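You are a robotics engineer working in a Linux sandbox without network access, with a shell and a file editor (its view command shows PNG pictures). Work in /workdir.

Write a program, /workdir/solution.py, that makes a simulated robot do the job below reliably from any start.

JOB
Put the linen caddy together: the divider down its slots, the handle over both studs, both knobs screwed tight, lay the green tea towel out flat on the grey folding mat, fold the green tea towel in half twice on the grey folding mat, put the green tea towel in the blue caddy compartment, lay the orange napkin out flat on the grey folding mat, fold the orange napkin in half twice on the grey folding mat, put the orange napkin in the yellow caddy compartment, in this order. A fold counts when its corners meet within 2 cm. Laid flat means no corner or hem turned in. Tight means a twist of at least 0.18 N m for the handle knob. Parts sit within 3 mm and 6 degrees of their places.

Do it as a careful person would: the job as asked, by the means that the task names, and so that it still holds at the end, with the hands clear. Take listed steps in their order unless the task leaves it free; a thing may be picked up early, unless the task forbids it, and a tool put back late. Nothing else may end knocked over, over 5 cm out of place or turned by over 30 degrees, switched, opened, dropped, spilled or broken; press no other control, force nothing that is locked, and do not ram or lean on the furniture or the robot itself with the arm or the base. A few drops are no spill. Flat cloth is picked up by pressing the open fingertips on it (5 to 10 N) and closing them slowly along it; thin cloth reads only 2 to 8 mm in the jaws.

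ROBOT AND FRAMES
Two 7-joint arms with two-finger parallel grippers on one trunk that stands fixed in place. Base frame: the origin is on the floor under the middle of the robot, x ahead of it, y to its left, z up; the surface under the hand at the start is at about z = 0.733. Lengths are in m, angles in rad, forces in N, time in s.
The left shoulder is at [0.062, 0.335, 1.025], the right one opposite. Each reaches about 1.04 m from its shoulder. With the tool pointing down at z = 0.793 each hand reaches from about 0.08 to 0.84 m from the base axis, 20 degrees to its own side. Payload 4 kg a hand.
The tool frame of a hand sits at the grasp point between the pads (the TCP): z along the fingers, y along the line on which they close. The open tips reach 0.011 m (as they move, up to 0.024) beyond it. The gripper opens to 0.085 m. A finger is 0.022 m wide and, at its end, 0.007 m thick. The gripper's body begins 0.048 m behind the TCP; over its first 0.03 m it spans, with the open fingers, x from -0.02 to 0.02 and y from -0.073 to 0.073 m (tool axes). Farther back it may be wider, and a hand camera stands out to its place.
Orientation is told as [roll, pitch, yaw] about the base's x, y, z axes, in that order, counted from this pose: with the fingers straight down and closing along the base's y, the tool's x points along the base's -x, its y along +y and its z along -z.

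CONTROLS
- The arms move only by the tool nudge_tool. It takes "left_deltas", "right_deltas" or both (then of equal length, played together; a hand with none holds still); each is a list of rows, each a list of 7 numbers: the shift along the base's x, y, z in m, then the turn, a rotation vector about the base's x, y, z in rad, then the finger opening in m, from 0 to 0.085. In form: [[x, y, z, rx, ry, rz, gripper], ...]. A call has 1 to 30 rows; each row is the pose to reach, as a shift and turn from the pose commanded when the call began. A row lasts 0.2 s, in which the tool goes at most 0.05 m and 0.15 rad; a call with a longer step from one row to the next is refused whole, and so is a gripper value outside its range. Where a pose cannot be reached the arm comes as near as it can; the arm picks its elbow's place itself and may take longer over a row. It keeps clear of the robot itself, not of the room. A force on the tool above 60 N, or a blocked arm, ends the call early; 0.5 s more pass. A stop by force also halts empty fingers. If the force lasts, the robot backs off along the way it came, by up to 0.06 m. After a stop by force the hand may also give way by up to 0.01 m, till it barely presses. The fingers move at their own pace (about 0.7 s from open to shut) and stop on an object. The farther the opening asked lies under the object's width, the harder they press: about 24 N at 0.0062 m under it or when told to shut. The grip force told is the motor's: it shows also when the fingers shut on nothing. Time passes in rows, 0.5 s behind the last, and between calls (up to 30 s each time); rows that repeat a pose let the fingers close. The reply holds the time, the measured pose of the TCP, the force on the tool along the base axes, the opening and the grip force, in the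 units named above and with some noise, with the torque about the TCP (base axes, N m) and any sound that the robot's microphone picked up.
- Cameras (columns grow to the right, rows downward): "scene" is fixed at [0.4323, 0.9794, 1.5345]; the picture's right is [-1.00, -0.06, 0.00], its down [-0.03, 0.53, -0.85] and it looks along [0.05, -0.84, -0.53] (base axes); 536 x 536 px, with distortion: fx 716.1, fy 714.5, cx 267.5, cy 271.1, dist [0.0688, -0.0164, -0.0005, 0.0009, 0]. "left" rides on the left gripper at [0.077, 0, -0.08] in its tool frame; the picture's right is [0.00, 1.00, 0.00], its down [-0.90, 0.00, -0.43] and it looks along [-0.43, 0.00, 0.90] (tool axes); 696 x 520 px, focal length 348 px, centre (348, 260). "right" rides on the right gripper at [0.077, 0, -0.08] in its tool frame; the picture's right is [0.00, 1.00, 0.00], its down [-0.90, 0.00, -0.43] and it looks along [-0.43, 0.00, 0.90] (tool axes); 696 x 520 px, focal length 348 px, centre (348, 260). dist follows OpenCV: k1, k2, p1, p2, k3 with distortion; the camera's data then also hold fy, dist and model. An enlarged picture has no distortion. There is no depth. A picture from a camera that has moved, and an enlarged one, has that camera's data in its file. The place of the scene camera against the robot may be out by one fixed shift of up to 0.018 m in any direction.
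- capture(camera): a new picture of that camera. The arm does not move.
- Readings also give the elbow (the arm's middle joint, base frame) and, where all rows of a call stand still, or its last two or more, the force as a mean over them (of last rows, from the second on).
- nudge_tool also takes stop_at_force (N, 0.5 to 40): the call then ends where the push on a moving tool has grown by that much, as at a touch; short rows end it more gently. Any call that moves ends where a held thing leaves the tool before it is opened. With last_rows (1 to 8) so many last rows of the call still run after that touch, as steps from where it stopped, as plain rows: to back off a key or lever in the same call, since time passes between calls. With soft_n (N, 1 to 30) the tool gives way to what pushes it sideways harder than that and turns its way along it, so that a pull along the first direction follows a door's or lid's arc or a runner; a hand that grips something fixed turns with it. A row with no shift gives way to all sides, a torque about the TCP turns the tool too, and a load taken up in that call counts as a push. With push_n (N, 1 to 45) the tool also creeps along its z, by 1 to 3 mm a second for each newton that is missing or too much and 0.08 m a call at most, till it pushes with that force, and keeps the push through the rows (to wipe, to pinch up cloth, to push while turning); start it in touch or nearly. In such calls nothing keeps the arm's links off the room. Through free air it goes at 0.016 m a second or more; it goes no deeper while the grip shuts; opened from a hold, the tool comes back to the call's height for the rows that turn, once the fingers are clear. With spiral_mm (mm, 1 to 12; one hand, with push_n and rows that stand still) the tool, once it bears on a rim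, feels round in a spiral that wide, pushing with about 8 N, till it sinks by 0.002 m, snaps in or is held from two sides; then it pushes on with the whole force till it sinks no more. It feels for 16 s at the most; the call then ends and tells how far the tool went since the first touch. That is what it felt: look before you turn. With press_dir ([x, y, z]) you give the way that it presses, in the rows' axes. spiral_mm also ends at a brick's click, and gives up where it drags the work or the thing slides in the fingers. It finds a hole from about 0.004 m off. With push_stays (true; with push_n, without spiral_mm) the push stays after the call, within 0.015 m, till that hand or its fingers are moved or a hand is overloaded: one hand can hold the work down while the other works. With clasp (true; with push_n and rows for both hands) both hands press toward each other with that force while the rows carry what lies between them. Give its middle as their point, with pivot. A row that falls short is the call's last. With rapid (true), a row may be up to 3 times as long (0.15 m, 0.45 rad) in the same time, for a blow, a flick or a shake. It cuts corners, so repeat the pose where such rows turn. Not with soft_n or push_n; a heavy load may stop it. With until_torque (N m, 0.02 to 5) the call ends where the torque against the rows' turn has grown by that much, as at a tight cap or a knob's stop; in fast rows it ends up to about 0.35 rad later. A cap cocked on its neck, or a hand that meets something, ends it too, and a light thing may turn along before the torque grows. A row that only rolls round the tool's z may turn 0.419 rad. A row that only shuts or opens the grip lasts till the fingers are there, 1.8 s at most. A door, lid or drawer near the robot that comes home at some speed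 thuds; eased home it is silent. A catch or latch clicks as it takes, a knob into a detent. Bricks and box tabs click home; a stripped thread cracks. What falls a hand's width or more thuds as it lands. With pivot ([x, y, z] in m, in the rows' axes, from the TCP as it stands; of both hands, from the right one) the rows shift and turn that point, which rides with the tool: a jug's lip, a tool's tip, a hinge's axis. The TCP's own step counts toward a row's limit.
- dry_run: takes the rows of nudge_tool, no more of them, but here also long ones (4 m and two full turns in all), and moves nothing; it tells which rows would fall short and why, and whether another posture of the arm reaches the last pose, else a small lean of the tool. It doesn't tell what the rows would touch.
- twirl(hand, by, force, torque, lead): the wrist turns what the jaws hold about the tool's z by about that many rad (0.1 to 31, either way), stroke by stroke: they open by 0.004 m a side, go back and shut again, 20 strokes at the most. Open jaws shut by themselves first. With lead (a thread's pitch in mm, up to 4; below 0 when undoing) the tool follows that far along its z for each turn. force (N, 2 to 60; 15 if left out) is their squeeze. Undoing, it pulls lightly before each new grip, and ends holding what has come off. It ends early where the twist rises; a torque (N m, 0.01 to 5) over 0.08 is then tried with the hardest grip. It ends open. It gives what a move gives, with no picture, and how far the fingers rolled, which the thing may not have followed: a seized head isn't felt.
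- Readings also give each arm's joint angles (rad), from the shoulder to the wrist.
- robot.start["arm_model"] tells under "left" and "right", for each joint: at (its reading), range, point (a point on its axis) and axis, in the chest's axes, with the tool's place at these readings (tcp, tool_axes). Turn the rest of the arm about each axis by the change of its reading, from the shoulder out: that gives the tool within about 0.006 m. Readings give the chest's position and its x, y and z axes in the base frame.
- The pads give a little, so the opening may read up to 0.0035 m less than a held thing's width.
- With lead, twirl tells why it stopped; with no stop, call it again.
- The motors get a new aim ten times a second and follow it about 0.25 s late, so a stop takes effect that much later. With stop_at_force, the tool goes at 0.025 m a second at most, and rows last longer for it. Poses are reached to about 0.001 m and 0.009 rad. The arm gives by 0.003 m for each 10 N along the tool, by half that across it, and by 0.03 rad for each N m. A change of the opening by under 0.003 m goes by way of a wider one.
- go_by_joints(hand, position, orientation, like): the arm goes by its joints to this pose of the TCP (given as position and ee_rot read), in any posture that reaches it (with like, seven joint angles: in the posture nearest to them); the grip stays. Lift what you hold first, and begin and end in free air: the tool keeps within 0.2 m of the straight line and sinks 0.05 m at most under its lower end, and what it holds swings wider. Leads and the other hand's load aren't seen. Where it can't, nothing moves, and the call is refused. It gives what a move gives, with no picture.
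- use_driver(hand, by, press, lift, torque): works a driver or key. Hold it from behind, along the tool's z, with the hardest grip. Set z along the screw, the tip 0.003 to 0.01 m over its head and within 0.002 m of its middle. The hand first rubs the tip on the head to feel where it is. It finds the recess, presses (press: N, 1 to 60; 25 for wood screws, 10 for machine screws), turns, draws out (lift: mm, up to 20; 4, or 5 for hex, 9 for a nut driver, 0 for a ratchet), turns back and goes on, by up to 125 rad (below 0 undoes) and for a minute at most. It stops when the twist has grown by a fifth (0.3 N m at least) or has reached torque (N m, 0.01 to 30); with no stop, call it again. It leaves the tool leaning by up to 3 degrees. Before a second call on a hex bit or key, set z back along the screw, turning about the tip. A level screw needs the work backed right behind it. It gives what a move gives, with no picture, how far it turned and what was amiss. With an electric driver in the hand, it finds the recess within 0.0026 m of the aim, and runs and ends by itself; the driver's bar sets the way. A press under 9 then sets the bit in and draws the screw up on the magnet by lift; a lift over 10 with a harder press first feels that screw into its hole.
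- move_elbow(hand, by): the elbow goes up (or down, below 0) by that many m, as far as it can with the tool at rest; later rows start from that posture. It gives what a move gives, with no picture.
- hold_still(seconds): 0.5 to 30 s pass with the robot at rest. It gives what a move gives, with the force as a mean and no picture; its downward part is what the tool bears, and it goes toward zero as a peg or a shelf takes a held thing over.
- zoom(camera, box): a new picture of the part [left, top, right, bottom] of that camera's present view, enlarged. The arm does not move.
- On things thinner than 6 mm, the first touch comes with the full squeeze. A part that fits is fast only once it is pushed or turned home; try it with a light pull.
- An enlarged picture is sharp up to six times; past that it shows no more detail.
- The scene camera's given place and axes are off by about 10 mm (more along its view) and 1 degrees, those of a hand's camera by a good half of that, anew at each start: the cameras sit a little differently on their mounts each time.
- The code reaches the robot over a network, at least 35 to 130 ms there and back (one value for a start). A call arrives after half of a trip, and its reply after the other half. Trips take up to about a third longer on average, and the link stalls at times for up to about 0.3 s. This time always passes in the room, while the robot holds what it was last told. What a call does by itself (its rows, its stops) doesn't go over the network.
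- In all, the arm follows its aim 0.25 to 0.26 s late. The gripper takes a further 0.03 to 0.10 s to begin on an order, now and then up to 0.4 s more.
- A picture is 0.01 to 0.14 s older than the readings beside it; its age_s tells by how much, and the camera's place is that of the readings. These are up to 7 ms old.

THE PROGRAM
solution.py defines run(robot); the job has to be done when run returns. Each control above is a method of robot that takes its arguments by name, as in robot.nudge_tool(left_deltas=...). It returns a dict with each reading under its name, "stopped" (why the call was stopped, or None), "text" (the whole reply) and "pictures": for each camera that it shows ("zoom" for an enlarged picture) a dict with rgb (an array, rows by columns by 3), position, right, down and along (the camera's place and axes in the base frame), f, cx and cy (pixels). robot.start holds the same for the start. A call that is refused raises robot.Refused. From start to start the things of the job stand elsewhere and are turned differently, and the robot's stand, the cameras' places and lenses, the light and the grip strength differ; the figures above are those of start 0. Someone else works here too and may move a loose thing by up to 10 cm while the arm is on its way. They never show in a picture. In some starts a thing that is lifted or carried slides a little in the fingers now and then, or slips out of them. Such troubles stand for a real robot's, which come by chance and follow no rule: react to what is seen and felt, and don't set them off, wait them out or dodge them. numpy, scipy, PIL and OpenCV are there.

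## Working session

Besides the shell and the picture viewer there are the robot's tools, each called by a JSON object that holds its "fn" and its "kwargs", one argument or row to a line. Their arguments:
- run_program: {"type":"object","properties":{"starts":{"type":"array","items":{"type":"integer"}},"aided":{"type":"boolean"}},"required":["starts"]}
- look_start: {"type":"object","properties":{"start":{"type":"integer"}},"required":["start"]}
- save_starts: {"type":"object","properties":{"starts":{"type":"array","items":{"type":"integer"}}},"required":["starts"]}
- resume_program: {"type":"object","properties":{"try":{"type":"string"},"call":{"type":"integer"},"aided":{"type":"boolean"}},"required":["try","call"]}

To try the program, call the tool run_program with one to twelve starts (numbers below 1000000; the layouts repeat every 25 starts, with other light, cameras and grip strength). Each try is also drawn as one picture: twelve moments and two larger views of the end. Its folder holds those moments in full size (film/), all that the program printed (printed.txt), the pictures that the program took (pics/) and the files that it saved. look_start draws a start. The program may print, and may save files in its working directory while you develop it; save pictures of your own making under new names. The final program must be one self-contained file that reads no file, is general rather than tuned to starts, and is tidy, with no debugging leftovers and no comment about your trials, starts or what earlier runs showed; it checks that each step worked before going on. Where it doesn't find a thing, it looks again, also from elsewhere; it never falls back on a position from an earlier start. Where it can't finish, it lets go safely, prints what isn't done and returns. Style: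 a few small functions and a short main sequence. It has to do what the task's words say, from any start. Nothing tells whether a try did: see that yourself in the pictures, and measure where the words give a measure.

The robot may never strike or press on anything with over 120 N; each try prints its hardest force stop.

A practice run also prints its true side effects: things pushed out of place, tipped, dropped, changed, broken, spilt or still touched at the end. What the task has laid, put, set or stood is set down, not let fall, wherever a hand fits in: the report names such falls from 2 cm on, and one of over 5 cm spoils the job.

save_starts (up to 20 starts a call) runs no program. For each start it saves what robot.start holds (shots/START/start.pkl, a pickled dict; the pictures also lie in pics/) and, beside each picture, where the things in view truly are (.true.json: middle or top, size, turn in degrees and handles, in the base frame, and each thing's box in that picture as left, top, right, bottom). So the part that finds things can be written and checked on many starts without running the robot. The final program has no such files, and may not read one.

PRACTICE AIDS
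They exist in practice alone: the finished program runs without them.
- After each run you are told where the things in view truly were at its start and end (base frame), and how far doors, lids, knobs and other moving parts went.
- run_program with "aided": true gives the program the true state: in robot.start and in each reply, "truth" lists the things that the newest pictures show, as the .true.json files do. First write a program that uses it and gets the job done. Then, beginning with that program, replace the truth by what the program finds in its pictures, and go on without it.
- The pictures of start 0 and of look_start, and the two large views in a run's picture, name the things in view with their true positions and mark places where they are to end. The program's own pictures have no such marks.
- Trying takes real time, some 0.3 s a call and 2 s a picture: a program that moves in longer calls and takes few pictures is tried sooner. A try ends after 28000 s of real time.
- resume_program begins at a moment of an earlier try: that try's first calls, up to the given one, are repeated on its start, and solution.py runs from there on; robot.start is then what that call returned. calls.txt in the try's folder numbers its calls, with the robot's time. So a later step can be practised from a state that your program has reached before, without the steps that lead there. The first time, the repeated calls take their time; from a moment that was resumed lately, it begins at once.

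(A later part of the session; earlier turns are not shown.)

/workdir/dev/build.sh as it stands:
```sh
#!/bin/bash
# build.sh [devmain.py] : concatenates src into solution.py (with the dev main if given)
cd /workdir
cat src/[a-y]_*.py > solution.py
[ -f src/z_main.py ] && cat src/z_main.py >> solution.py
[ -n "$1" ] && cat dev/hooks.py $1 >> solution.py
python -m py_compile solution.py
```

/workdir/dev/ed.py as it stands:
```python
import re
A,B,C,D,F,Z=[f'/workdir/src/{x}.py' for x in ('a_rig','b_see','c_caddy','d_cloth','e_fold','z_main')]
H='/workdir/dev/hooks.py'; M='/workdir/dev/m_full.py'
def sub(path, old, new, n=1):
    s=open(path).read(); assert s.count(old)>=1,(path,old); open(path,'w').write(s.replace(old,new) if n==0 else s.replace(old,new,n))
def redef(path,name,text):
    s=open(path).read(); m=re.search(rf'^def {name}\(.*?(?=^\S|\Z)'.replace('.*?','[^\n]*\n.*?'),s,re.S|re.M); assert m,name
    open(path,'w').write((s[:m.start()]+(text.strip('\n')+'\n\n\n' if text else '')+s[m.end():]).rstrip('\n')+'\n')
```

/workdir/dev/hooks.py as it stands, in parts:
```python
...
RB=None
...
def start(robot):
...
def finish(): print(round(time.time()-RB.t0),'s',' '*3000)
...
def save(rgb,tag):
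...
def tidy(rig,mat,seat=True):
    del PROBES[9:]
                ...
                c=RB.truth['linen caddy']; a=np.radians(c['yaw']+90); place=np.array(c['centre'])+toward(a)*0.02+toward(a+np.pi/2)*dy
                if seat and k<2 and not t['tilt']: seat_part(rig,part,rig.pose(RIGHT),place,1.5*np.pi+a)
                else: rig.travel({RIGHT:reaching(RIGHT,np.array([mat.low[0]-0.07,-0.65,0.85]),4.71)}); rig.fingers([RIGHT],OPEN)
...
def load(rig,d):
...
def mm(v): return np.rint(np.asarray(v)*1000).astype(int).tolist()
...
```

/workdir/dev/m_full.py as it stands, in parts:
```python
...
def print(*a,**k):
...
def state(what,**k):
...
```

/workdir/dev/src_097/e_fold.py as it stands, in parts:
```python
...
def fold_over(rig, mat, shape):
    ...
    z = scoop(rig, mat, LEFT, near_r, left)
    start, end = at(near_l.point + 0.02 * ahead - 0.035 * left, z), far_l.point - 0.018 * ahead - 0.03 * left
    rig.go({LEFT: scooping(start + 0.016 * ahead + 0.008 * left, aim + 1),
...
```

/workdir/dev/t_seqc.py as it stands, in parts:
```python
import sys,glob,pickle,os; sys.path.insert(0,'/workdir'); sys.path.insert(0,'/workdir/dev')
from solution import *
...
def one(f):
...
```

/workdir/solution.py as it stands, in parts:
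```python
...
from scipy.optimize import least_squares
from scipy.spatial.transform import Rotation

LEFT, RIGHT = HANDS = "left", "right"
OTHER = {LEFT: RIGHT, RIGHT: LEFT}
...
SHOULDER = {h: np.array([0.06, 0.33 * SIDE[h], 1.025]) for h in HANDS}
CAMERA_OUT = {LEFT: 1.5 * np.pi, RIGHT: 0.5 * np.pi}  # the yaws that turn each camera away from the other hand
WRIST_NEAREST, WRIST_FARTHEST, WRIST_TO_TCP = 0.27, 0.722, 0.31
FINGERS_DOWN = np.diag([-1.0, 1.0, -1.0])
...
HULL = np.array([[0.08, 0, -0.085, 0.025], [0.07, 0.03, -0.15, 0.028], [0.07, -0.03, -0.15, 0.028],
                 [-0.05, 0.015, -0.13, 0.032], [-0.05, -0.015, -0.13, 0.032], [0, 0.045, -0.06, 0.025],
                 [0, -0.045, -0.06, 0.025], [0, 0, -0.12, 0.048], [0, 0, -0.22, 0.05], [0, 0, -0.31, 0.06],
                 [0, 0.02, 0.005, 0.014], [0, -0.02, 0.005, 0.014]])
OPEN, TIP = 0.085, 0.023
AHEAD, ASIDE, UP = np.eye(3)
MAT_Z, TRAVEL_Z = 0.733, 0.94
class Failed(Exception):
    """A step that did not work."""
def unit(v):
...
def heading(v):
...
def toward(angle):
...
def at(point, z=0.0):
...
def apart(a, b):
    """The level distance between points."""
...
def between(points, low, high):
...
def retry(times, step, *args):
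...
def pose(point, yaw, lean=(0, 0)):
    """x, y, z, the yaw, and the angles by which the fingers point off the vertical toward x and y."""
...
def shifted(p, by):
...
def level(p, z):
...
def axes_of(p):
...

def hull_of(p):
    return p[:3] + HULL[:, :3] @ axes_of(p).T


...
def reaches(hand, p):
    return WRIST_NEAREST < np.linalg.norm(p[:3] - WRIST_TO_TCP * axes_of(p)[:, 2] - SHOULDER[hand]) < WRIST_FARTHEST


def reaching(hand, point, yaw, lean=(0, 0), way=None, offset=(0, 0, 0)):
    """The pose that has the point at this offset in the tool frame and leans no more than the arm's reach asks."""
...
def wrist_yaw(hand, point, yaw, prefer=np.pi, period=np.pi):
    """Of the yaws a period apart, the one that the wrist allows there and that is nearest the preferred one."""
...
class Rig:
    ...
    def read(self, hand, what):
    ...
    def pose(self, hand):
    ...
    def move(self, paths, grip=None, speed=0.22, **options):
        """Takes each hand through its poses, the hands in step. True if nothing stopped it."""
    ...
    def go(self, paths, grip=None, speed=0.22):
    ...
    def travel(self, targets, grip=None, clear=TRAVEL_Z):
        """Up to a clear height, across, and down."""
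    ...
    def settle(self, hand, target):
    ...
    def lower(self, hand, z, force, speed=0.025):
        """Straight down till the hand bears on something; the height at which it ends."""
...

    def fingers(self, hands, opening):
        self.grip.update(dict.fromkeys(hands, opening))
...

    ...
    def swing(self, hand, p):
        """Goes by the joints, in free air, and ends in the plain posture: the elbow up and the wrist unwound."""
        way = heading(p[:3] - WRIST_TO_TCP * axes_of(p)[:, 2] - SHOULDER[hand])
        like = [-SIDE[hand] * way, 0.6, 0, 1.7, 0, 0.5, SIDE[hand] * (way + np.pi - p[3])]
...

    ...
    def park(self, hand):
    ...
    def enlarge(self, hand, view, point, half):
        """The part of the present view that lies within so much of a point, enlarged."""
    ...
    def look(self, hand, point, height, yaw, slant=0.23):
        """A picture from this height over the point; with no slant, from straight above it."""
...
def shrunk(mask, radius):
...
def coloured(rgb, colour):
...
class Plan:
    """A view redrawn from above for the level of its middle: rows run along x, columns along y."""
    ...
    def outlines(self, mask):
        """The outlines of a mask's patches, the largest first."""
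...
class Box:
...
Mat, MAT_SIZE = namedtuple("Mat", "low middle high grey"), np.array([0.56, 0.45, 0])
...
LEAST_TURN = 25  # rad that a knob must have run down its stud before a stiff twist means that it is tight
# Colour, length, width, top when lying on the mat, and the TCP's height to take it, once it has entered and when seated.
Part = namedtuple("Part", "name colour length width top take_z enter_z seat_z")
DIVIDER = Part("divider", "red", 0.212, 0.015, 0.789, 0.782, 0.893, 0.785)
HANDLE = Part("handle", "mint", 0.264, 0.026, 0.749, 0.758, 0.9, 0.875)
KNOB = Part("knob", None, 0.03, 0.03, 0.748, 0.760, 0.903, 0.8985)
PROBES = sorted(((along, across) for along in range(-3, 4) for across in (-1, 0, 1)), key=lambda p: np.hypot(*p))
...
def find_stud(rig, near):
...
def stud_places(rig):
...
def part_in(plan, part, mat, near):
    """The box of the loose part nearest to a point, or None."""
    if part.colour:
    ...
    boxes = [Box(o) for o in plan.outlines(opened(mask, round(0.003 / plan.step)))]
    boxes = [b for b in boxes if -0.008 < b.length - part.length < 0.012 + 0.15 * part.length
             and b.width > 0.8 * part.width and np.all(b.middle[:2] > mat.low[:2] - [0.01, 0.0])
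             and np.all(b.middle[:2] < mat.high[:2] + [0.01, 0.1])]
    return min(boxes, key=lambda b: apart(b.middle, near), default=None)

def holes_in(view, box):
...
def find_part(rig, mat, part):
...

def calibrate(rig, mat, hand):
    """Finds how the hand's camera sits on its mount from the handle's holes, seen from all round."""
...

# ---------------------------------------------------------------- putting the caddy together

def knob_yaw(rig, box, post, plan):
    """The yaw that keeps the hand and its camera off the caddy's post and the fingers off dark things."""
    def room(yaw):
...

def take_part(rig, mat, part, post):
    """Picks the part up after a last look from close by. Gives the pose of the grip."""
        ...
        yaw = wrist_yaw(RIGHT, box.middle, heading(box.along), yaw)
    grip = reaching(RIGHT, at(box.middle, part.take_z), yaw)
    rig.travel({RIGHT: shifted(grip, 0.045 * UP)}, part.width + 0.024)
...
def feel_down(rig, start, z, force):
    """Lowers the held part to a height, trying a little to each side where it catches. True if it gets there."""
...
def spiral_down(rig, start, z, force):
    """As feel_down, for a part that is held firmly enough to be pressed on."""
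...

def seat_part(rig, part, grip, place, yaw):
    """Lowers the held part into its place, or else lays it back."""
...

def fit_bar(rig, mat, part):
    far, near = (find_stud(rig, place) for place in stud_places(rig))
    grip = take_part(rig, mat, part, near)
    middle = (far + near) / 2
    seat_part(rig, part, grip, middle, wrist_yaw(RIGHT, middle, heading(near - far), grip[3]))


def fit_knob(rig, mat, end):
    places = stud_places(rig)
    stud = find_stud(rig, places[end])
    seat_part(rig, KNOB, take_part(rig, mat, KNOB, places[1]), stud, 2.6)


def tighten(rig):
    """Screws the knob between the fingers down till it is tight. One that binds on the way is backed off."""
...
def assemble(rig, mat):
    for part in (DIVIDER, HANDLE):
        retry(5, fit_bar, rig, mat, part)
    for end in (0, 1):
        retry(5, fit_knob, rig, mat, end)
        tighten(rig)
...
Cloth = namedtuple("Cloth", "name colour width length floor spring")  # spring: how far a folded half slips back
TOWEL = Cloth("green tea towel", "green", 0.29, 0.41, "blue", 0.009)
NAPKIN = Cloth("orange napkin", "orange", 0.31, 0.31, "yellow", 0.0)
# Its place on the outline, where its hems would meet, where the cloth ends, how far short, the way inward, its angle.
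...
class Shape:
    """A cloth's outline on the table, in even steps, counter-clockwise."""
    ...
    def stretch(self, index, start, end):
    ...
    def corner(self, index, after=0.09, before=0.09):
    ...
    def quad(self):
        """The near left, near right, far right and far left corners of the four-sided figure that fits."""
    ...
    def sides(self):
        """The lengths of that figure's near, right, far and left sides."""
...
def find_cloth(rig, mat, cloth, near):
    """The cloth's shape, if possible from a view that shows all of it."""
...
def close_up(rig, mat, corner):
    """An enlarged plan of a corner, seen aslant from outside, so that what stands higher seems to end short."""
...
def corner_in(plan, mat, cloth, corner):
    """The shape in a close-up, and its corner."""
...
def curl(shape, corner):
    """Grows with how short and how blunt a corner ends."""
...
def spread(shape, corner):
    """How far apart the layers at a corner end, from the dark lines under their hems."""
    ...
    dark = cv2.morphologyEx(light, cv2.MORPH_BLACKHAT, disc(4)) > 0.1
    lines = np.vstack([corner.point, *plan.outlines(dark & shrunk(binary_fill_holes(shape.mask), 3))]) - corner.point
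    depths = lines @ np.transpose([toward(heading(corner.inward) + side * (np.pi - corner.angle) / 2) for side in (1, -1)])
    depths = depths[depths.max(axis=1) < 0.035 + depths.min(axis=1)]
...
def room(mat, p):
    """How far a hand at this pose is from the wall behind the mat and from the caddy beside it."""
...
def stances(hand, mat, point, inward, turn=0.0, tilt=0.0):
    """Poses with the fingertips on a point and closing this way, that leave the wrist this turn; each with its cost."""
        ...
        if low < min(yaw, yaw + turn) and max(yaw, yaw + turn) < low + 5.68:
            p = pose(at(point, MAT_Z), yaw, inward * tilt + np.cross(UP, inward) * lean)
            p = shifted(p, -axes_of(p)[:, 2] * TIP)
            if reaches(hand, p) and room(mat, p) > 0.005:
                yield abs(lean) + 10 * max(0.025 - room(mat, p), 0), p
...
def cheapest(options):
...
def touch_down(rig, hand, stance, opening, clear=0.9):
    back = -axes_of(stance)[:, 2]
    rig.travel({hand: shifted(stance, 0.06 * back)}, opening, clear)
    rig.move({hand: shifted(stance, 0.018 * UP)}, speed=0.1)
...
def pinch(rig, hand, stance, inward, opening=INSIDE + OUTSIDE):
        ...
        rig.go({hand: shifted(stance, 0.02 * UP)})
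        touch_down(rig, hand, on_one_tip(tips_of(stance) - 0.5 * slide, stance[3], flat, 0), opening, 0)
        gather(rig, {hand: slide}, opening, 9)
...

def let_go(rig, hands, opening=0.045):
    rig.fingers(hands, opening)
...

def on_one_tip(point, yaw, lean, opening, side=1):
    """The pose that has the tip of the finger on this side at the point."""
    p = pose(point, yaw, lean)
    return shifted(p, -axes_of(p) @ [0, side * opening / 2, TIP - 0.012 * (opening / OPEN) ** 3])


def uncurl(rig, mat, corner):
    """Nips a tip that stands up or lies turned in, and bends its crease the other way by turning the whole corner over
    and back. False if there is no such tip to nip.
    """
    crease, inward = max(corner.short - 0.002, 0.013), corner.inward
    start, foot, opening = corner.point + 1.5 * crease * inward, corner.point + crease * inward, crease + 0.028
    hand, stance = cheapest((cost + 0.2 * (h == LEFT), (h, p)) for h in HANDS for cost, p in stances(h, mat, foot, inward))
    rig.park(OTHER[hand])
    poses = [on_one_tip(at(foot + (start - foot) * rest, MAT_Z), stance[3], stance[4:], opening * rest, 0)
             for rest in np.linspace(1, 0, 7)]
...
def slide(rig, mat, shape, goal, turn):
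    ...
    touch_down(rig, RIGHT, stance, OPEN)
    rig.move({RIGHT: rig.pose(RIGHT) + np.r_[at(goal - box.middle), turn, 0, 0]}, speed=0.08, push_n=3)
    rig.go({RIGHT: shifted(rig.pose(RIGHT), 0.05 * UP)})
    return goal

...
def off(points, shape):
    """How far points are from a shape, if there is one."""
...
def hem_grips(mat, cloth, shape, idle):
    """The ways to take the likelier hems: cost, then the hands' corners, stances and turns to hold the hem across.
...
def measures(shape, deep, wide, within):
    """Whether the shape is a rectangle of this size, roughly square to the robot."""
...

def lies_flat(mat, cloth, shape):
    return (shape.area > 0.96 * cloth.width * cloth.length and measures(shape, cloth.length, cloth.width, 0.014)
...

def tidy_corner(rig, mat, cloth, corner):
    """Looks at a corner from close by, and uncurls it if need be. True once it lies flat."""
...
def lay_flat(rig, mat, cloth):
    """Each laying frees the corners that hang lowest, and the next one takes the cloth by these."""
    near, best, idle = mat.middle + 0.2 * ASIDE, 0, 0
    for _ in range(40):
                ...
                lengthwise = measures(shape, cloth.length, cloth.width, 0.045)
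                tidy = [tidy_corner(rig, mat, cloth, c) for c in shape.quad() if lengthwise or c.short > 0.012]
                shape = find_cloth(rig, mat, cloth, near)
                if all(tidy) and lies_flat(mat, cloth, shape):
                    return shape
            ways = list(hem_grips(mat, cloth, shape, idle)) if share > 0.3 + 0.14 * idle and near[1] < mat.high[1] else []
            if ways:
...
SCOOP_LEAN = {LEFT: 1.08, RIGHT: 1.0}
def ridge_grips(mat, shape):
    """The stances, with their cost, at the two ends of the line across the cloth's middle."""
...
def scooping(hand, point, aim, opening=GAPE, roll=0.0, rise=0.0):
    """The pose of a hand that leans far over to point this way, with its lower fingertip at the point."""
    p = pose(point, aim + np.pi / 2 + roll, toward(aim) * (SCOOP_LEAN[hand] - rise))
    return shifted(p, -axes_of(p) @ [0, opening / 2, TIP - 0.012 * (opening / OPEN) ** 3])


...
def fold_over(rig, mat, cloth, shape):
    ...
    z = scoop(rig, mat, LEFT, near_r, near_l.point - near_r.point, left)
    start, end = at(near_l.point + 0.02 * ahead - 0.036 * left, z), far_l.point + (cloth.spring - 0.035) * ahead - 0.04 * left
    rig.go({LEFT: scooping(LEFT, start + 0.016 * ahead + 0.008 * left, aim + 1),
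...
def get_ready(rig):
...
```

```bash
cd /workdir; cp -r src dev/src_121; cat > /tmp/e.py <<'EOF'
import sys; sys.path.insert(0,'/workdir/dev')
from ed import *
sub(A,'WRIST_NEAREST, WRIST_FARTHEST, WRIST_TO_TCP = 0.27, 0.722, 0.31','UPPER_ARM, FOREARM, WRIST_TO_TCP, WRIST_NEAREST, WRIST_FARTHEST = 0.42, 0.314, 0.31, 0.27, 0.722')
redef(A,'gap','''
def wrist_of(p):
    return p[:3] - WRIST_TO_TCP * axes_of(p)[:, 2]


def arm_of(hand, p):
    """Points along the arm, with its elbow up."""
    out = wrist_of(p) - SHOULDER[hand]
    along = min((out @ out + UPPER_ARM ** 2 - FOREARM ** 2) / (2 * np.linalg.norm(out)), UPPER_ARM)
    elbow = along * unit(out) + np.sqrt(UPPER_ARM ** 2 - along ** 2) * unit(UP - out * out[2] / (out @ out))
    return SHOULDER[hand] + np.linspace([0 * out, elbow, out], [elbow, out, out + 0.15 * axes_of(p)[:, 2]], 8).reshape(-1, 3)


def gap(left, right):
    """The room between the hands, and between the arms, at these poses."""
    return min((cdist(hull_of(left), hull_of(right)) - HULL[:, 3:] - HULL[:, 3]).min(),
               cdist(arm_of(LEFT, left), arm_of(RIGHT, right)).min() - 0.135)
''')
sub(A,'np.linalg.norm(p[:3] - WRIST_TO_TCP * axes_of(p)[:, 2] - SHOULDER[hand])','np.linalg.norm(wrist_of(p) - SHOULDER[hand])')
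sub(A,'heading(p[:3] - WRIST_TO_TCP * axes_of(p)[:, 2] - SHOULDER[hand])','heading(wrist_of(p) - SHOULDER[hand])')
sub(A,'from scipy.spatial.transform','from scipy.spatial.distance import cdist\nfrom scipy.spatial.transform')
sub(D,'''    lines = np.vstack([corner.point, *plan.outlines(dark & shrunk(binary_fill_holes(shape.mask), 3))]) - corner.point
    depths = lines @''','''    lines = np.vstack([corner.point, shape.outline, *plan.outlines(dark & shrunk(binary_fill_holes(shape.mask), 3))])
    depths = (lines - corner.point) @''')
sub(D,'corner.point, shape.outline, *plan','corner.point, shape.stretch(corner.index, -0.03, 0.03),\n                       *plan')
EOF
python /tmp/e.py; dev/build.sh; cat > /tmp/t7.py <<'EOF'
import sys; sys.path.insert(0,'/workdir/dev')
from t_seqc import *
import solution,time
o=[]
for f in sorted(glob.glob(f'/workdir/runs/121_*/c*F.pkl')):
    d,pl,im,P,s,c,k,t=one(f); T=np.array(d['truth']['own_corners']); o.append((round(np.linalg.norm(T[:,None]-T,axis=2).max()*1000),round(spread(s,c)*1000)))
print(sorted(o))
new=solution.gap; old=lambda left,right:(cdist(hull_of(left), hull_of(right)) - HULL[:, 3:] - HULL[:, 3]).min()
np.random.normal=lambda a,b:a
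n=0;t0=time.time()
for f in sorted(glob.glob('/workdir/runs/121_*/s[0-9]*.pkl')):
    d=pickle.load(open(f,'rb')); s=Shape(d['outline']); cloth=Cloth(*d['cloth']); mat=Mat(**pickle.load(open(os.path.dirname(f)+'/state.pkl','rb'))[3])
    if not 0.55<s.area/cloth.width/cloth.length<0.9: continue
    r=[]
    for g in (old,new):
        solution.gap=g; r.append(min([w[0] for w in hem_grips(mat,cloth,s,0)],default=9))
    n+=1
    if abs(r[0]-r[1])>0.01: print(f[-11:-4],np.round(r,1),end=' ')
print(n,time.time()-t0)
EOF
python /tmp/t7.py
```

```text
[(8, 8), (8, 12), (9, 11), (9, 12), (9, 13), (10, 6), (10, 10), (10, 12), (11, 9), (11, 14), (12, 16), (15, 19), (15, 20), (16, 19), (17, 20), (18, 19), (18, 19), (18, 20), (19, 20), (21, 11), (21, 17), (21, 24)]
133/s02 [1.9 2.1] 144/s04 [1.7 1.9] 144/s07 [2.  2.4] 149/s03 [1.8 2. ] 61 32.62013006210327
```

```bash
cd /workdir; cat > /tmp/e.py <<'EOF'
import sys; sys.path.insert(0,'/workdir/dev')
from ed import *
# ---- cloth
sub(F,'* ahead - 0.04 * left','* ahead - 0.035 * left')
sub(D,'"yellow", 0.0)','"yellow", 0.002)')
redef(D,'on_one_tip','''
def handier(rig, mat, point, inward):
    """The hand that gets at a point better, and its stance. The other one makes room."""
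    hand, stance = cheapest((cost + 0.2 * (h == LEFT), (h, p)) for h in HANDS for cost, p in stances(h, mat, point, inward))
    rig.park(OTHER[hand])
    return hand, stance
''')
sub(A,'def hull_of(p):','''def on_one_tip(point, yaw, lean, opening, side=1):
    """The pose that has the tip of the finger on this side at the point."""
    p = pose(point, yaw, lean)
    return shifted(p, -axes_of(p) @ [0, side * opening / 2, TIP - 0.012 * (opening / OPEN) ** 3])


def drawn_back(p, by):
    return shifted(p, -by * axes_of(p)[:, 2])


def hull_of(p):''')
sub(A,'''    def fingers(self''','''    def drag(self, hand, by, turn=0.0):
        """Presses lightly on what the fingertips touch, takes it along, and lifts off."""
        self.move({hand: self.pose(hand) + np.r_[at(by), turn, 0, 0]}, speed=0.08, push_n=3)
        self.go({hand: drawn_back(self.pose(hand), 0.05)})

    def release(self, hands, opening=0.045, back=0.06):
        self.fingers(hands, opening)
        self.go({hand: drawn_back(self.pose(hand), back) for hand in hands})

    def fingers(self''')
redef(D,'let_go','')
for p in (D,F,Z):
    s=open(p).read(); open(p,'w').write(s.replace('let_go(rig, ','rig.release('))
sub(D,'''    hand, stance = cheapest((cost + 0.2 * (h == LEFT), (h, p)) for h in HANDS for cost, p in stances(h, mat, foot, inward))
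    rig.park(OTHER[hand])
''','''    hand, stance = handier(rig, mat, foot, inward)
''')
sub(D,'''    rig.move({RIGHT: rig.pose(RIGHT) + np.r_[at(goal - box.middle), turn, 0, 0]}, speed=0.08, push_n=3)
    rig.go({RIGHT: shifted(rig.pose(RIGHT), 0.05 * UP)})
''','''    rig.drag(RIGHT, goal - box.middle, turn)
''')
sub(D,'''    back = -axes_of(stance)[:, 2]
    rig.travel({hand: shifted(stance, 0.06 * back)}, opening, clear)''','''    rig.travel({hand: drawn_back(stance, 0.06)}, opening, clear)''')
sub(D,'''            p = pose(at(point, MAT_Z), yaw, inward * tilt + np.cross(UP, inward) * lean)
            p = shifted(p, -axes_of(p)[:, 2] * TIP)
''','''            p = on_one_tip(at(point, MAT_Z), yaw, inward * tilt + np.cross(UP, inward) * lean, 0)
''')
sub(F,'''    p = pose(point, aim + np.pi / 2 + roll, toward(aim) * (SCOOP_LEAN[hand] - rise))
    return shifted(p, -axes_of(p) @ [0, opening / 2, TIP - 0.012 * (opening / OPEN) ** 3])
''','''    return on_one_tip(point, aim + np.pi / 2 + roll, toward(aim) * (SCOOP_LEAN[hand] - rise), opening)
''')
redef(D,'lies_flat','''
def lies_flat(mat, cloth, shape, leeway):
    return (shape.area > 0.96 * cloth.width * cloth.length and measures(shape, cloth.length, cloth.width, 0.014)
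            and all(c.short < 0.002 + leeway and between(c.point, mat.low - 0.005, mat.high + 0.005) for c in shape.quad())
            and any(ridge_grips(mat, shape)))
''')
redef(D,'tidy_corner','''
def tidy_corner(rig, mat, cloth, due):
    """Looks at a corner from close by, uncurls it as long as that helps, and draws out a pleat. Gives the curl left."""
    corner, worst = due, 0.035
    for enough in (0.01, 0.013, 0.014, np.inf):
        shape, corner = corner_in(close_up(rig, mat, corner), mat, cloth, corner)
        bend = curl(shape, corner)
        if not (enough < bend < worst and uncurl(rig, mat, corner)):
            break
        worst = min(worst - 0.005, bend + 0.002)
    slack = (corner.tip - due.point) @ due.inward - max(corner.short, 0.003)
    if slack > 0.007 and bend < 0.014:
        hand, stance = handier(rig, mat, corner.tip + 0.008 * due.inward, due.inward)
        touch_down(rig, hand, stance, 0.001)
        rig.drag(hand, -slack * due.inward)
    return bend
''')
sub(D,'near, best, idle = mat.middle + 0.2 * ASIDE, 0, 0','near, best, idle, leeway = mat.middle + 0.2 * ASIDE, 0, 0, 0.014')
sub(D,'''                tidy = [tidy_corner(rig, mat, cloth, c) for c in shape.quad() if lengthwise or c.short > 0.012]
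                shape = find_cloth(rig, mat, cloth, near)
                if all(tidy) and lies_flat(mat, cloth, shape):
                    return shape
''','''                bends = [tidy_corner(rig, mat, cloth, c) for c in shape.quad()
                         if c.short < 0.05 and (lengthwise or c.short > 0.012)]
                shape = find_cloth(rig, mat, cloth, near)
                if max(bends, default=1) < leeway and lies_flat(mat, cloth, shape, leeway):
                    return shape
                leeway = min(leeway + 0.002 * lengthwise, 0.02)
''')
# ---- caddy
sub(C,'''# Colour, length, width, top when lying on the mat, and the TCP's height to take it, once it has entered and when seated.
Part = namedtuple("Part", "name colour length width top take_z enter_z seat_z")
DIVIDER = Part("divider", "red", 0.212, 0.015, 0.789, 0.782, 0.893, 0.785)
HANDLE = Part("handle", "mint", 0.264, 0.026, 0.749, 0.758, 0.9, 0.875)
KNOB = Part("knob", None, 0.03, 0.03, 0.748, 0.760, 0.903, 0.8985)''','''# Colour, size, the level of its outline on the mat, and the TCP's height to take it, once it has entered and when seated.
Part = namedtuple("Part", "name colour length width height top take_z enter_z seat_z")
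DIVIDER = Part("divider", "red", 0.212, 0.015, 0.056, 0.789, 0.782, 0.893, 0.785)
HANDLE = Part("handle", "mint", 0.264, 0.026, 0.016, 0.749, 0.758, 0.9, 0.875)
KNOB = Part("knob", None, 0.03, 0.03, 0.023, 0.748, 0.760, 0.903, 0.8985)''')
sub(C,'''    boxes = [b for b in boxes if -0.008 < b.length - part.length < 0.012 + 0.15 * part.length
             and b.width > 0.8 * part.width and np.all(b.middle[:2] > mat.low[:2] - [0.01, 0.0])
             and np.all(b.middle[:2] < mat.high[:2] + [0.01, 0.1])]''','''    boxes = [b for b in boxes if 0.7 < b.length / part.length < (1.55 if part is KNOB else 2) and b.width > 0.6 * part.width
             and between(b.middle, mat.low - [0.02, 0.235, 0], mat.high + [0.02, 0.1, 0])]''')
sub(C,'''"""The box of the loose part nearest to a point, or None."""''','''"""The box of the part on the mat or in the caddy that is nearest to a point, or None."""''')
sub(C,'''# ---------------------------------------------------------------- putting the caddy together
''','''# ---------------------------------------------------------------- picking up a part that has fallen

def free_spot(rig, mat):
    """A place that both hands reach, with bare mat round it for a part that points ahead."""
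    plan = Plan(rig.look(RIGHT, mat.middle - 0.1 * AHEAD, 0.55, 0.45), mat.middle, 0.3, 0.005)
    taken = np.abs(np.log((plan.rgb + 1) / 125)).max(axis=2) > 0.4
    taken |= coloured(plan.rgb, HANDLE.colour) | ~between(plan.grid, mat.low, mat.high)
    cost = 20 * cv2.blur(np.float32(taken), (21, 59)) + apart(plan.grid, [0.47, mat.middle[1] + 0.05])
    return plan.grid.reshape(-1, 3)[np.argmin(cost + 20 * (apart(plan.grid, SHOULDER[LEFT]) > 0.73))]


def caddy_frame(studs, part):
    """Points along the caddy's rim and posts, and along the handle if that comes before this part."""
    far, near = (at(stud, 0.765) for stud in studs)
    ahead = np.cross(unit(near - far), UP)
    way = [far + 0.105 * UP, far, far - 0.26 * ahead, near - 0.26 * ahead, near + 0.22 * ahead, far + 0.22 * ahead, far]
    edges = [*zip(way, way[1:]), (near, near + 0.105 * UP), (far + 0.095 * UP, near + 0.095 * UP)]
    return np.vstack([np.linspace(*edge) for edge in edges[:7 + (part is KNOB)]])


def roomiest(mat, frame, points, yaws, opening):
    """Of the poses with the fingertips astride one of the points, the one with most room round it, and that room."""
    def room_at(p):
        balls = np.vstack([hull_of(p), hull_of(p)[-2:] + np.outer([1, -1], axes_of(p)[:, 1]) * (opening / 2 - 0.02)])
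        free = np.minimum(cdist(balls, frame).min(axis=1) - 0.014, mat.high[0] + 0.02 - balls[:, 0])
        return min(*(free - np.r_[HULL[:-2, 3], [0.005] * 4]), 0.012) - 0.008 * np.hypot(*p[4:]) - (not reaches(RIGHT, p))
    poses = [on_one_tip(point + 0.011 * abs(lean) * UP, wrist_yaw(RIGHT, point, yaw, yaw % (2 * np.pi)),
                        lean * toward(yaw), opening, 0)
             for point, yaw, lean in product(points, yaws, np.linspace(-0.5, 0.5, 11))]
    return max(((room_at(p), p) for p in poses), key=lambda option: option[0])


def fetch(rig, mat, part, box, studs):
    """Grips a part as it lies and lifts it out. One that lies too close to a wall is only drawn away from that."""
    frame, opening = caddy_frame(studs, part), min(box.width + 0.022, OPEN)
    points = box.middle + np.outer([0] if part is KNOB else [0, 0.035, -0.035], box.along)
    yaws = heading(box.along) + np.arange(0, 6, np.pi / (6 if part is KNOB else 1))
    room_left, grip = roomiest(mat, frame, points - UP * min(0.03, box.middle[2] - 0.738), yaws, opening)
    if room_left > 0:
        rig.travel({RIGHT: drawn_back(grip, 0.15)}, opening, 0.96)
        rig.move({RIGHT: grip}, stop_at_force=5)
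        rig.fingers([RIGHT], 0)
        if rig.width(RIGHT) > 0.012 and rig.move({RIGHT: drawn_back(grip, 0.15)}, stop_at_force=5):
            return
        rig.release([RIGHT], opening, 0.15)
    press = roomiest(mat, frame, points, yaws, 0)[1]
    rig.travel({RIGHT: drawn_back(press, 0.15)}, 0.001, 0.96)
    rig.move({RIGHT: drawn_back(press, -0.03)}, stop_at_force=2)
    away = at(np.mean(studs, axis=0) - box.middle)
    away -= 0.12 * np.sign(away[0]) * AHEAD if part is KNOB else box.along * (away @ box.along)
    rig.drag(RIGHT, 0.035 * (ASIDE if box.middle[1] > studs[1][1] else unit(away)))
    rig.release([RIGHT], opening, 0.1)
    raise Failed(f"the {part.name} lay too close to a wall")


def put_down(rig, hand, p):
    """Sets the held part down from above this pose; the height at which it bore on the mat."""
    rig.go({hand: shifted(p, 0.06 * UP)}, speed=0.1)
    z = rig.lower(hand, MAT_Z, 10)
    rig.release([hand], min(rig.width(hand) + 0.024, OPEN))
    return z


def roll_over(rig, part, spot):
    """Stands a bar up that lies on its side: the right hand holds it out, and the left takes it by its other sides."""
    meet = at(spot, 0.81)
    right = drawn_back(pose(meet, np.pi, np.pi / 4 * ASIDE), 0.756 - MAT_Z - part.width / 2)
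    left = drawn_back(pose(meet - 0.058 * AHEAD, 0, -np.pi / 4 * ASIDE), part.take_z - MAT_Z - part.height / 2)
    rig.go({RIGHT: pose(at(spot, 0.8), np.pi)})
    rig.lower(RIGHT, 0.756, 8)
    rig.fingers([RIGHT], 0)
    rig.go({RIGHT: [pose(meet, np.pi), right]}, speed=0.1)
    rig.travel({LEFT: drawn_back(left, 0.08)}, part.width + 0.03)
    rig.move({LEFT: left}, stop_at_force=8)
    rig.fingers([LEFT], 0)
    if abs(rig.width(LEFT) - part.width) > 0.005:
        rig.release([LEFT], OPEN)
        put_down(rig, RIGHT, pose(at(spot, 0.756), np.pi))
    else:
        rig.release([RIGHT], OPEN)
        rig.park(RIGHT)
        put_down(rig, LEFT, pose(at(spot - 0.058 * AHEAD, part.take_z - 0.03), 0))
    rig.park(LEFT)


def tumble(rig, box, spot):
    """Gives a knob a quarter turn end over end: it is taken leaning one way, and set down leaning the other."""
    yaw = wrist_yaw(RIGHT, box.middle, heading(box.along) + np.pi / 2, np.pi / 2)
    grip = drawn_back(pose(at(box.middle, MAT_Z + 0.015), yaw, 0.6 * toward(yaw)), 0.016)
    rig.travel({RIGHT: drawn_back(grip, 0.04)}, 0.055)
    rig.move({RIGHT: grip}, stop_at_force=5)
    rig.fingers([RIGHT], 0)
    rig.go({RIGHT: shifted(grip, 0.05 * UP)})
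    put_down(rig, RIGHT, drawn_back(pose(at(spot, MAT_Z), np.pi / 2, (0.6 - np.pi / 2) * ASIDE), 0.016))


def upright(view, box, part):
    if part is KNOB:
        return True
    return abs(box.width - part.width) < abs(box.width - part.height)


def restore(rig, mat, part, box, studs):
    """Brings a fallen part to stand on the mat the right way up."""
    spot = free_spot(rig, mat)
    fetch(rig, mat, part, box, studs)
    here, width = rig.pose(RIGHT), rig.width(RIGHT)
    over = pose(at(spot, 0.77), np.pi, here[4:] @ toward(here[3])[:2] * toward(np.pi))
    rig.travel({RIGHT: level(over, 0.96)}, clear=0.96)
    put_down(rig, RIGHT, over)
    if part is not KNOB and abs(width - part.height) < 0.004:
        roll_over(rig, part, spot)
    for _ in range(5 * (part is KNOB)):
        view, _, box = close_look(rig, mat, part, at(spot, part.top))
        if upright(view, box, part):
            return
        tumble(rig, box, spot)


# ---------------------------------------------------------------- putting the caddy together
''')
sub(C,'def calibrate(','''def close_look(rig, mat, part, near, along=AHEAD):
    """A view, its plan and the part's box, from right over the part."""
    for _ in range(4):
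        yaw = 0.5 * np.pi if part is KNOB else wrist_yaw(RIGHT, near, heading(along), 1.5 * np.pi)
        view = rig.look(RIGHT, near, 0.27, yaw, 0 if part is KNOB else 0.38)
        plan = Plan(view, near, 0.3)
        box = part_in(plan, part, mat, near)
        if box and apart(near, box.middle) < 0.015:
            return view, plan, box
        box = box or find_part(rig, mat, part)
        near, along = box.middle, box.along
    raise Failed(f"the {part.name} is not to be seen from close by")


def calibrate(''')
s=open(C).read(); a=s.index('def take_part'); b=s.index('    grip = reaching(RIGHT, at(box.middle, part.take_z), yaw)')
open(C,'w').write(s[:a]+'''def take_part(rig, mat, part, studs):
    """Picks the part up after a last look from close by. Gives the pose of the grip."""
    box = find_part(rig, mat, part)
    view, plan, box = close_look(rig, mat, part, box.middle, box.along)
    if not upright(view, box, part) or box.middle[1] - max(abs(box.along[1]) * part.length / 2, 0.035) < mat.low[1] - 0.01:
        scale = min(part.length / box.length, (view.eye[2] - KNOB.top) / (view.eye[2] - part.top))
        box.middle, box.width = view.eye + (box.middle - view.eye) * scale, box.width * scale
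        restore(rig, mat, part, box, studs)
        raise Failed(f"the {part.name} had fallen")
    if part is KNOB:
        yaw = knob_yaw(box, studs[1], plan)
    else:
        holes = holes_in(view, box) if part is HANDLE else [None]
        if all(h is not None for h in holes):
            box.middle, box.along = np.mean(holes, axis=0), unit(holes[1] - holes[0])
        yaw = wrist_yaw(RIGHT, box.middle, heading(box.along), rig.pose(RIGHT)[3])
'''+s[b:])
sub(C,'def knob_yaw(rig, box','def knob_yaw(box')
redef(C,'seat_part','''
def slid_by(rig, over, beside):
    """How far the knob has slid down in the fingers, from a touch on the handle."""
    rig.travel({RIGHT: shifted(over, beside)}, clear=0.96)
    slid = rig.lower(RIGHT, 0.88, 2, 0.012) - KNOB.take_z - HANDLE.height - HANDLE.seat_z + HANDLE.take_z
    rig.go({RIGHT: shifted(over, beside + slid * UP)})
    return slid if slid > 0.0015 else 0


def seat_part(rig, part, grip, place, yaw, beside=None):
    """Lowers the held part into its place, or else lays it back."""
    over = pose(at(place, 0.92), yaw, grip[4:] @ toward(grip[3])[:2] * toward(yaw))
    if part is KNOB:
        slid = slid_by(rig, over, beside)
        rig.settle(RIGHT, shifted(over, slid * UP))
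        seated = (spiral_down(rig, shifted(over, slid * UP), part.enter_z + slid, 1.5)
                  and feel_down(rig, rig.pose(RIGHT), part.seat_z + slid + 0.0025, 4.5))
    else:
        rig.travel({RIGHT: shifted(over, 0.01 * UP)}, clear=0.96)
        rig.settle(RIGHT, over)
        seated = feel_down(rig, over, part.enter_z, 1.5) and feel_down(rig, rig.pose(RIGHT), part.seat_z + 0.011, 4.5)
    if not seated or rig.lower(RIGHT, part.seat_z - 0.008, 6, 0.008) < part.seat_z - 0.003:
        rig.travel({RIGHT: shifted(grip, 0.03 * UP)}, clear=0.96)
        put_down(rig, RIGHT, shifted(grip, -0.03 * UP))
        raise Failed(f"the {part.name} did not go into its place")
    rig.fingers([RIGHT], part.width + 0.02)


def press_home(rig, part, middle, along):
    """Presses on a bar to both sides of its middle, and feels whether it is right down."""
    top, yaw = MAT_Z + part.height + part.seat_z - part.take_z, rig.pose(RIGHT)[3]
    rig.go({RIGHT: level(rig.pose(RIGHT), top + TIP + 0.015)})
    rig.fingers([RIGHT], 0.001)
    proud = []
    for side in (1, -1, 1):
        above = pose(at(middle + side * along, top + TIP + 0.015), yaw)
        rig.go({RIGHT: [level(rig.pose(RIGHT), above[2]), above]})
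        proud.append(rig.lower(RIGHT, top, 10, 0.012) - TIP - top)
    if max(proud[1:]) > 0.002:
        raise Failed(f"the {part.name} is not right down")
''')
redef(C,'fit_bar','''
def fit_bar(rig, mat, part):
    far, near = studs = [find_stud(rig, place) for place in stud_places(rig)]
    grip = take_part(rig, mat, part, studs)
    middle = (far + near) / 2
    seat_part(rig, part, grip, middle, wrist_yaw(RIGHT, middle, heading(near - far), grip[3]))
    press_home(rig, part, middle, 0.04 * unit(near - far) * (part is HANDLE))
''')
redef(C,'fit_knob','''
def fit_knob(rig, mat, end):
    studs = stud_places(rig)
    stud = find_stud(rig, studs[end])
    seat_part(rig, KNOB, take_part(rig, mat, KNOB, studs), stud, 2.6, 0.03 * unit(studs[1 - end] - studs[end]))
    rig.settle(RIGHT, pose(at(rig.pose(RIGHT), KNOB.seat_z), 2.6))
''')
sub(C,'retry(5, fit_bar','retry(8, fit_bar'); sub(C,'retry(5, fit_knob','retry(8, fit_knob')
sub(H,'place,1.5*np.pi+a)','place,1.5*np.pi+a,-0.03*np.sign(dy)*ASIDE)')
EOF
python /tmp/e.py; cat > dev/m_k.py <<'EOF'
def tk(p):
    return min((t for n,t in RB.truth.items() if 'knob' in n),key=lambda t:apart(t['centre'],p))
def run(robot):
    rig=start(robot)
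    try:
        mat=get_ready(rig); print(mm(mat.middle)); studs=stud_places(rig); spot=free_spot(rig,mat); print(mm(spot))
        box=find_part(rig,mat,KNOB); view,plan,box=close_look(rig,mat,KNOB,box.middle); restore(rig,mat,KNOB,box,studs)
        for i in range(5):
            view,plan,box=close_look(rig,mat,KNOB,at(spot,KNOB.top)); t=tk(box.middle)
            print(RB.n,t['tilt'],t['yaw'],mm(np.array(t['centre'])-box.middle),mm([box.length,box.width]),round(np.degrees(heading(box.along))))
            z=rig.enlarge(RIGHT,view,box.middle,0.05); save(z.rgb,f"k{t['tilt']}"); pickle.dump((view,z,box,t),open(f'k{i}.pkl','wb')) if 0 else None
            save(Plan(view,box.middle,0.05,0.0003).rgb,'p')
            if i<4: tumble(rig,box,spot)
    except Exception: print(traceback.format_exc(chain=False)[-700:])
    finish()
EOF
dev/build.sh; python - <<'EOF'
import sys; sys.path.insert(0,'/workdir')
from solution import *
for part in (DIVIDER,HANDLE):
    meet=np.array([0.47,-0.13,0.81])
    right = drawn_back(pose(meet, np.pi, np.pi / 4 * ASIDE), 0.756 - MAT_Z - part.width / 2)
    left = drawn_back(pose(meet - 0.058 * AHEAD, 0, -np.pi / 4 * ASIDE), part.take_z - MAT_Z - part.height / 2)
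    print(gap(left,right),reaches(LEFT,left),reaches(RIGHT,right))
EOF
dev/build.sh dev/m_k.py
```

```text
0.024767974427558223 True True
0.020802542327235676 True True
```

{"fn": "run_program", "kwargs": {
  "starts": [142],
  "aided": true
}}

```text
start 142: the program ran to its end; ended at 201 s after 109 calls; force stops 0; side effects: none; picture: runs/122_start142/film.png
truly, at the start (base frame, m): caddy divider middle [0.676, -0.126, 0.761], turned -63.0 degrees; caddy handle middle [0.612, -0.281, 0.741], turned -7.0 degrees; handle knob middle [0.535, -0.08, 0.744], turned 100.0 degrees; handle knob middle [0.415, -0.269, 0.744], turned 76.0 degrees; green tea towel middle [0.384, 0.094, 0.749], its own corners [[0.394, 0.172, 0.731], [0.35, 0.117, 0.731], [0.446, -0.027, 0.734], [0.502, 0.02, 0.735]], 27% lying open; grey folding mat top [0.55, -0.185, 0.733], turned -90.0 degrees; blue caddy compartment top [0.428, -0.545, 0.736], turned -90.0 degrees; orange napkin middle [0.671, 0.174, 0.749], its own corners [[0.708, 0.187, 0.731], [0.752, 0.124, 0.731], [0.738, 0.16, 0.77], [0.587, 0.259, 0.731]], 26% lying open; yellow caddy compartment top [0.671, -0.545, 0.736], turned -90.0 degrees; fountain tower middle [0.49, 0.378, 0.797], turned -90.0 degrees; fountain auger middle [0.585, 0.397, 0.819], turned -90.0 degrees; linen caddy middle [0.54, -0.545, 0.805], turned -90.0 degrees; peg stand middle [0.585, 0.397, 0.741], turned -90.0 degrees; small tier middle [0.375, 0.393, 0.743], turned -90.0 degrees; medium tier middle [0.475, 0.483, 0.743], turned -90.0 degrees
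truly, at the end (base frame, m): caddy divider middle [0.676, -0.126, 0.761], turned -63.0 degrees; caddy handle middle [0.612, -0.281, 0.741], turned -7.0 degrees; handle knob middle [0.469, -0.142, 0.744], turned -105.0 degrees; handle knob middle [0.415, -0.269, 0.744], turned 76.0 degrees; green tea towel middle [0.384, 0.094, 0.749], its own corners [[0.394, 0.172, 0.731], [0.35, 0.117, 0.731], [0.446, -0.027, 0.734], [0.502, 0.02, 0.735]], 27% lying open; grey folding mat top [0.55, -0.185, 0.733], turned -90.0 degrees; blue caddy compartment top [0.428, -0.545, 0.736], turned -90.0 degrees; orange napkin middle [0.671, 0.174, 0.749], its own corners [[0.708, 0.187, 0.731], [0.752, 0.124, 0.731], [0.738, 0.16, 0.77], [0.587, 0.259, 0.731]], 26% lying open; yellow caddy compartment top [0.671, -0.545, 0.736], turned -90.0 degrees; fountain tower middle [0.49, 0.378, 0.797], turned -90.0 degrees; fountain crown middle [0.35, 0.498, 0.742], turned -90.0 degrees; small tier middle [0.375, 0.393, 0.743], turned -90.0 degrees; medium tier middle [0.475, 0.483, 0.743], turned -90.0 degrees; fountain auger middle [0.585, 0.397, 0.819], turned -90.0 degrees; tier spacer middle [0.34, 0.592, 0.738], turned -90.0 degrees; fountain base middle [0.49, 0.633, 0.772], turned -90.0 degrees
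```

```bash
cd /workdir && wc -l src/*.py && cat runs/122_start142/printed.txt | head -60 && ls runs/122_start142
```

```text
  276 src/a_rig.py
  123 src/b_see.py
  396 src/c_caddy.py
  480 src/d_cloth.py
  181 src/e_fold.py
   74 src/z_main.py
 1530 total
[548, -183, 733]
[468, -143, 733]
60 0 -125.0 [-3, -1, -4] [28, 27] 117
73 0 -125.0 [-1, -2, -4] [27, 27] 90
84 90 179.0 [-2, 0, 0] [28, 22] 180
Traceback (most recent call last):
  File "solution.py", line 1663, in run
    view,plan,box=close_look(rig,mat,KNOB,at(spot,KNOB.top)); t=tk(box.middle)
                  ~~~~~~~~~~^^^^^^^^^^^^^^^^^^^^^^^^^^^^^^^^
  File "solution.py", line 515, in close_look
    raise Failed(f"the {part.name} is not to be seen from close by")
<run_path>.Failed: the knob is not to be seen from close by

121 s                                                                                                                                                                                                                                                                                                                                                                                                                                                                                                                                                                                                                                                                                                                                                                                                                                                                                                                                                                                                                                                                                                                                                                                                                                                                                                                                                                                                                                                                                                                                                                                                                                                               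                                                                                                                                                                                                                                                                                                                                                                                                                                                                                                                                                                                                                                                                                                                                                                                                                                                                                                                                                                                                                                                                                                                                                                                                                                                                                                                                                                                                                                                          
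calls.txt
film
film.png
log.txt
pics
printed.txt
solution.py
v00_k0.png
v01_p.png
v02_k0.png
v03_p.png
v04_k90.png
v05_p.png
```

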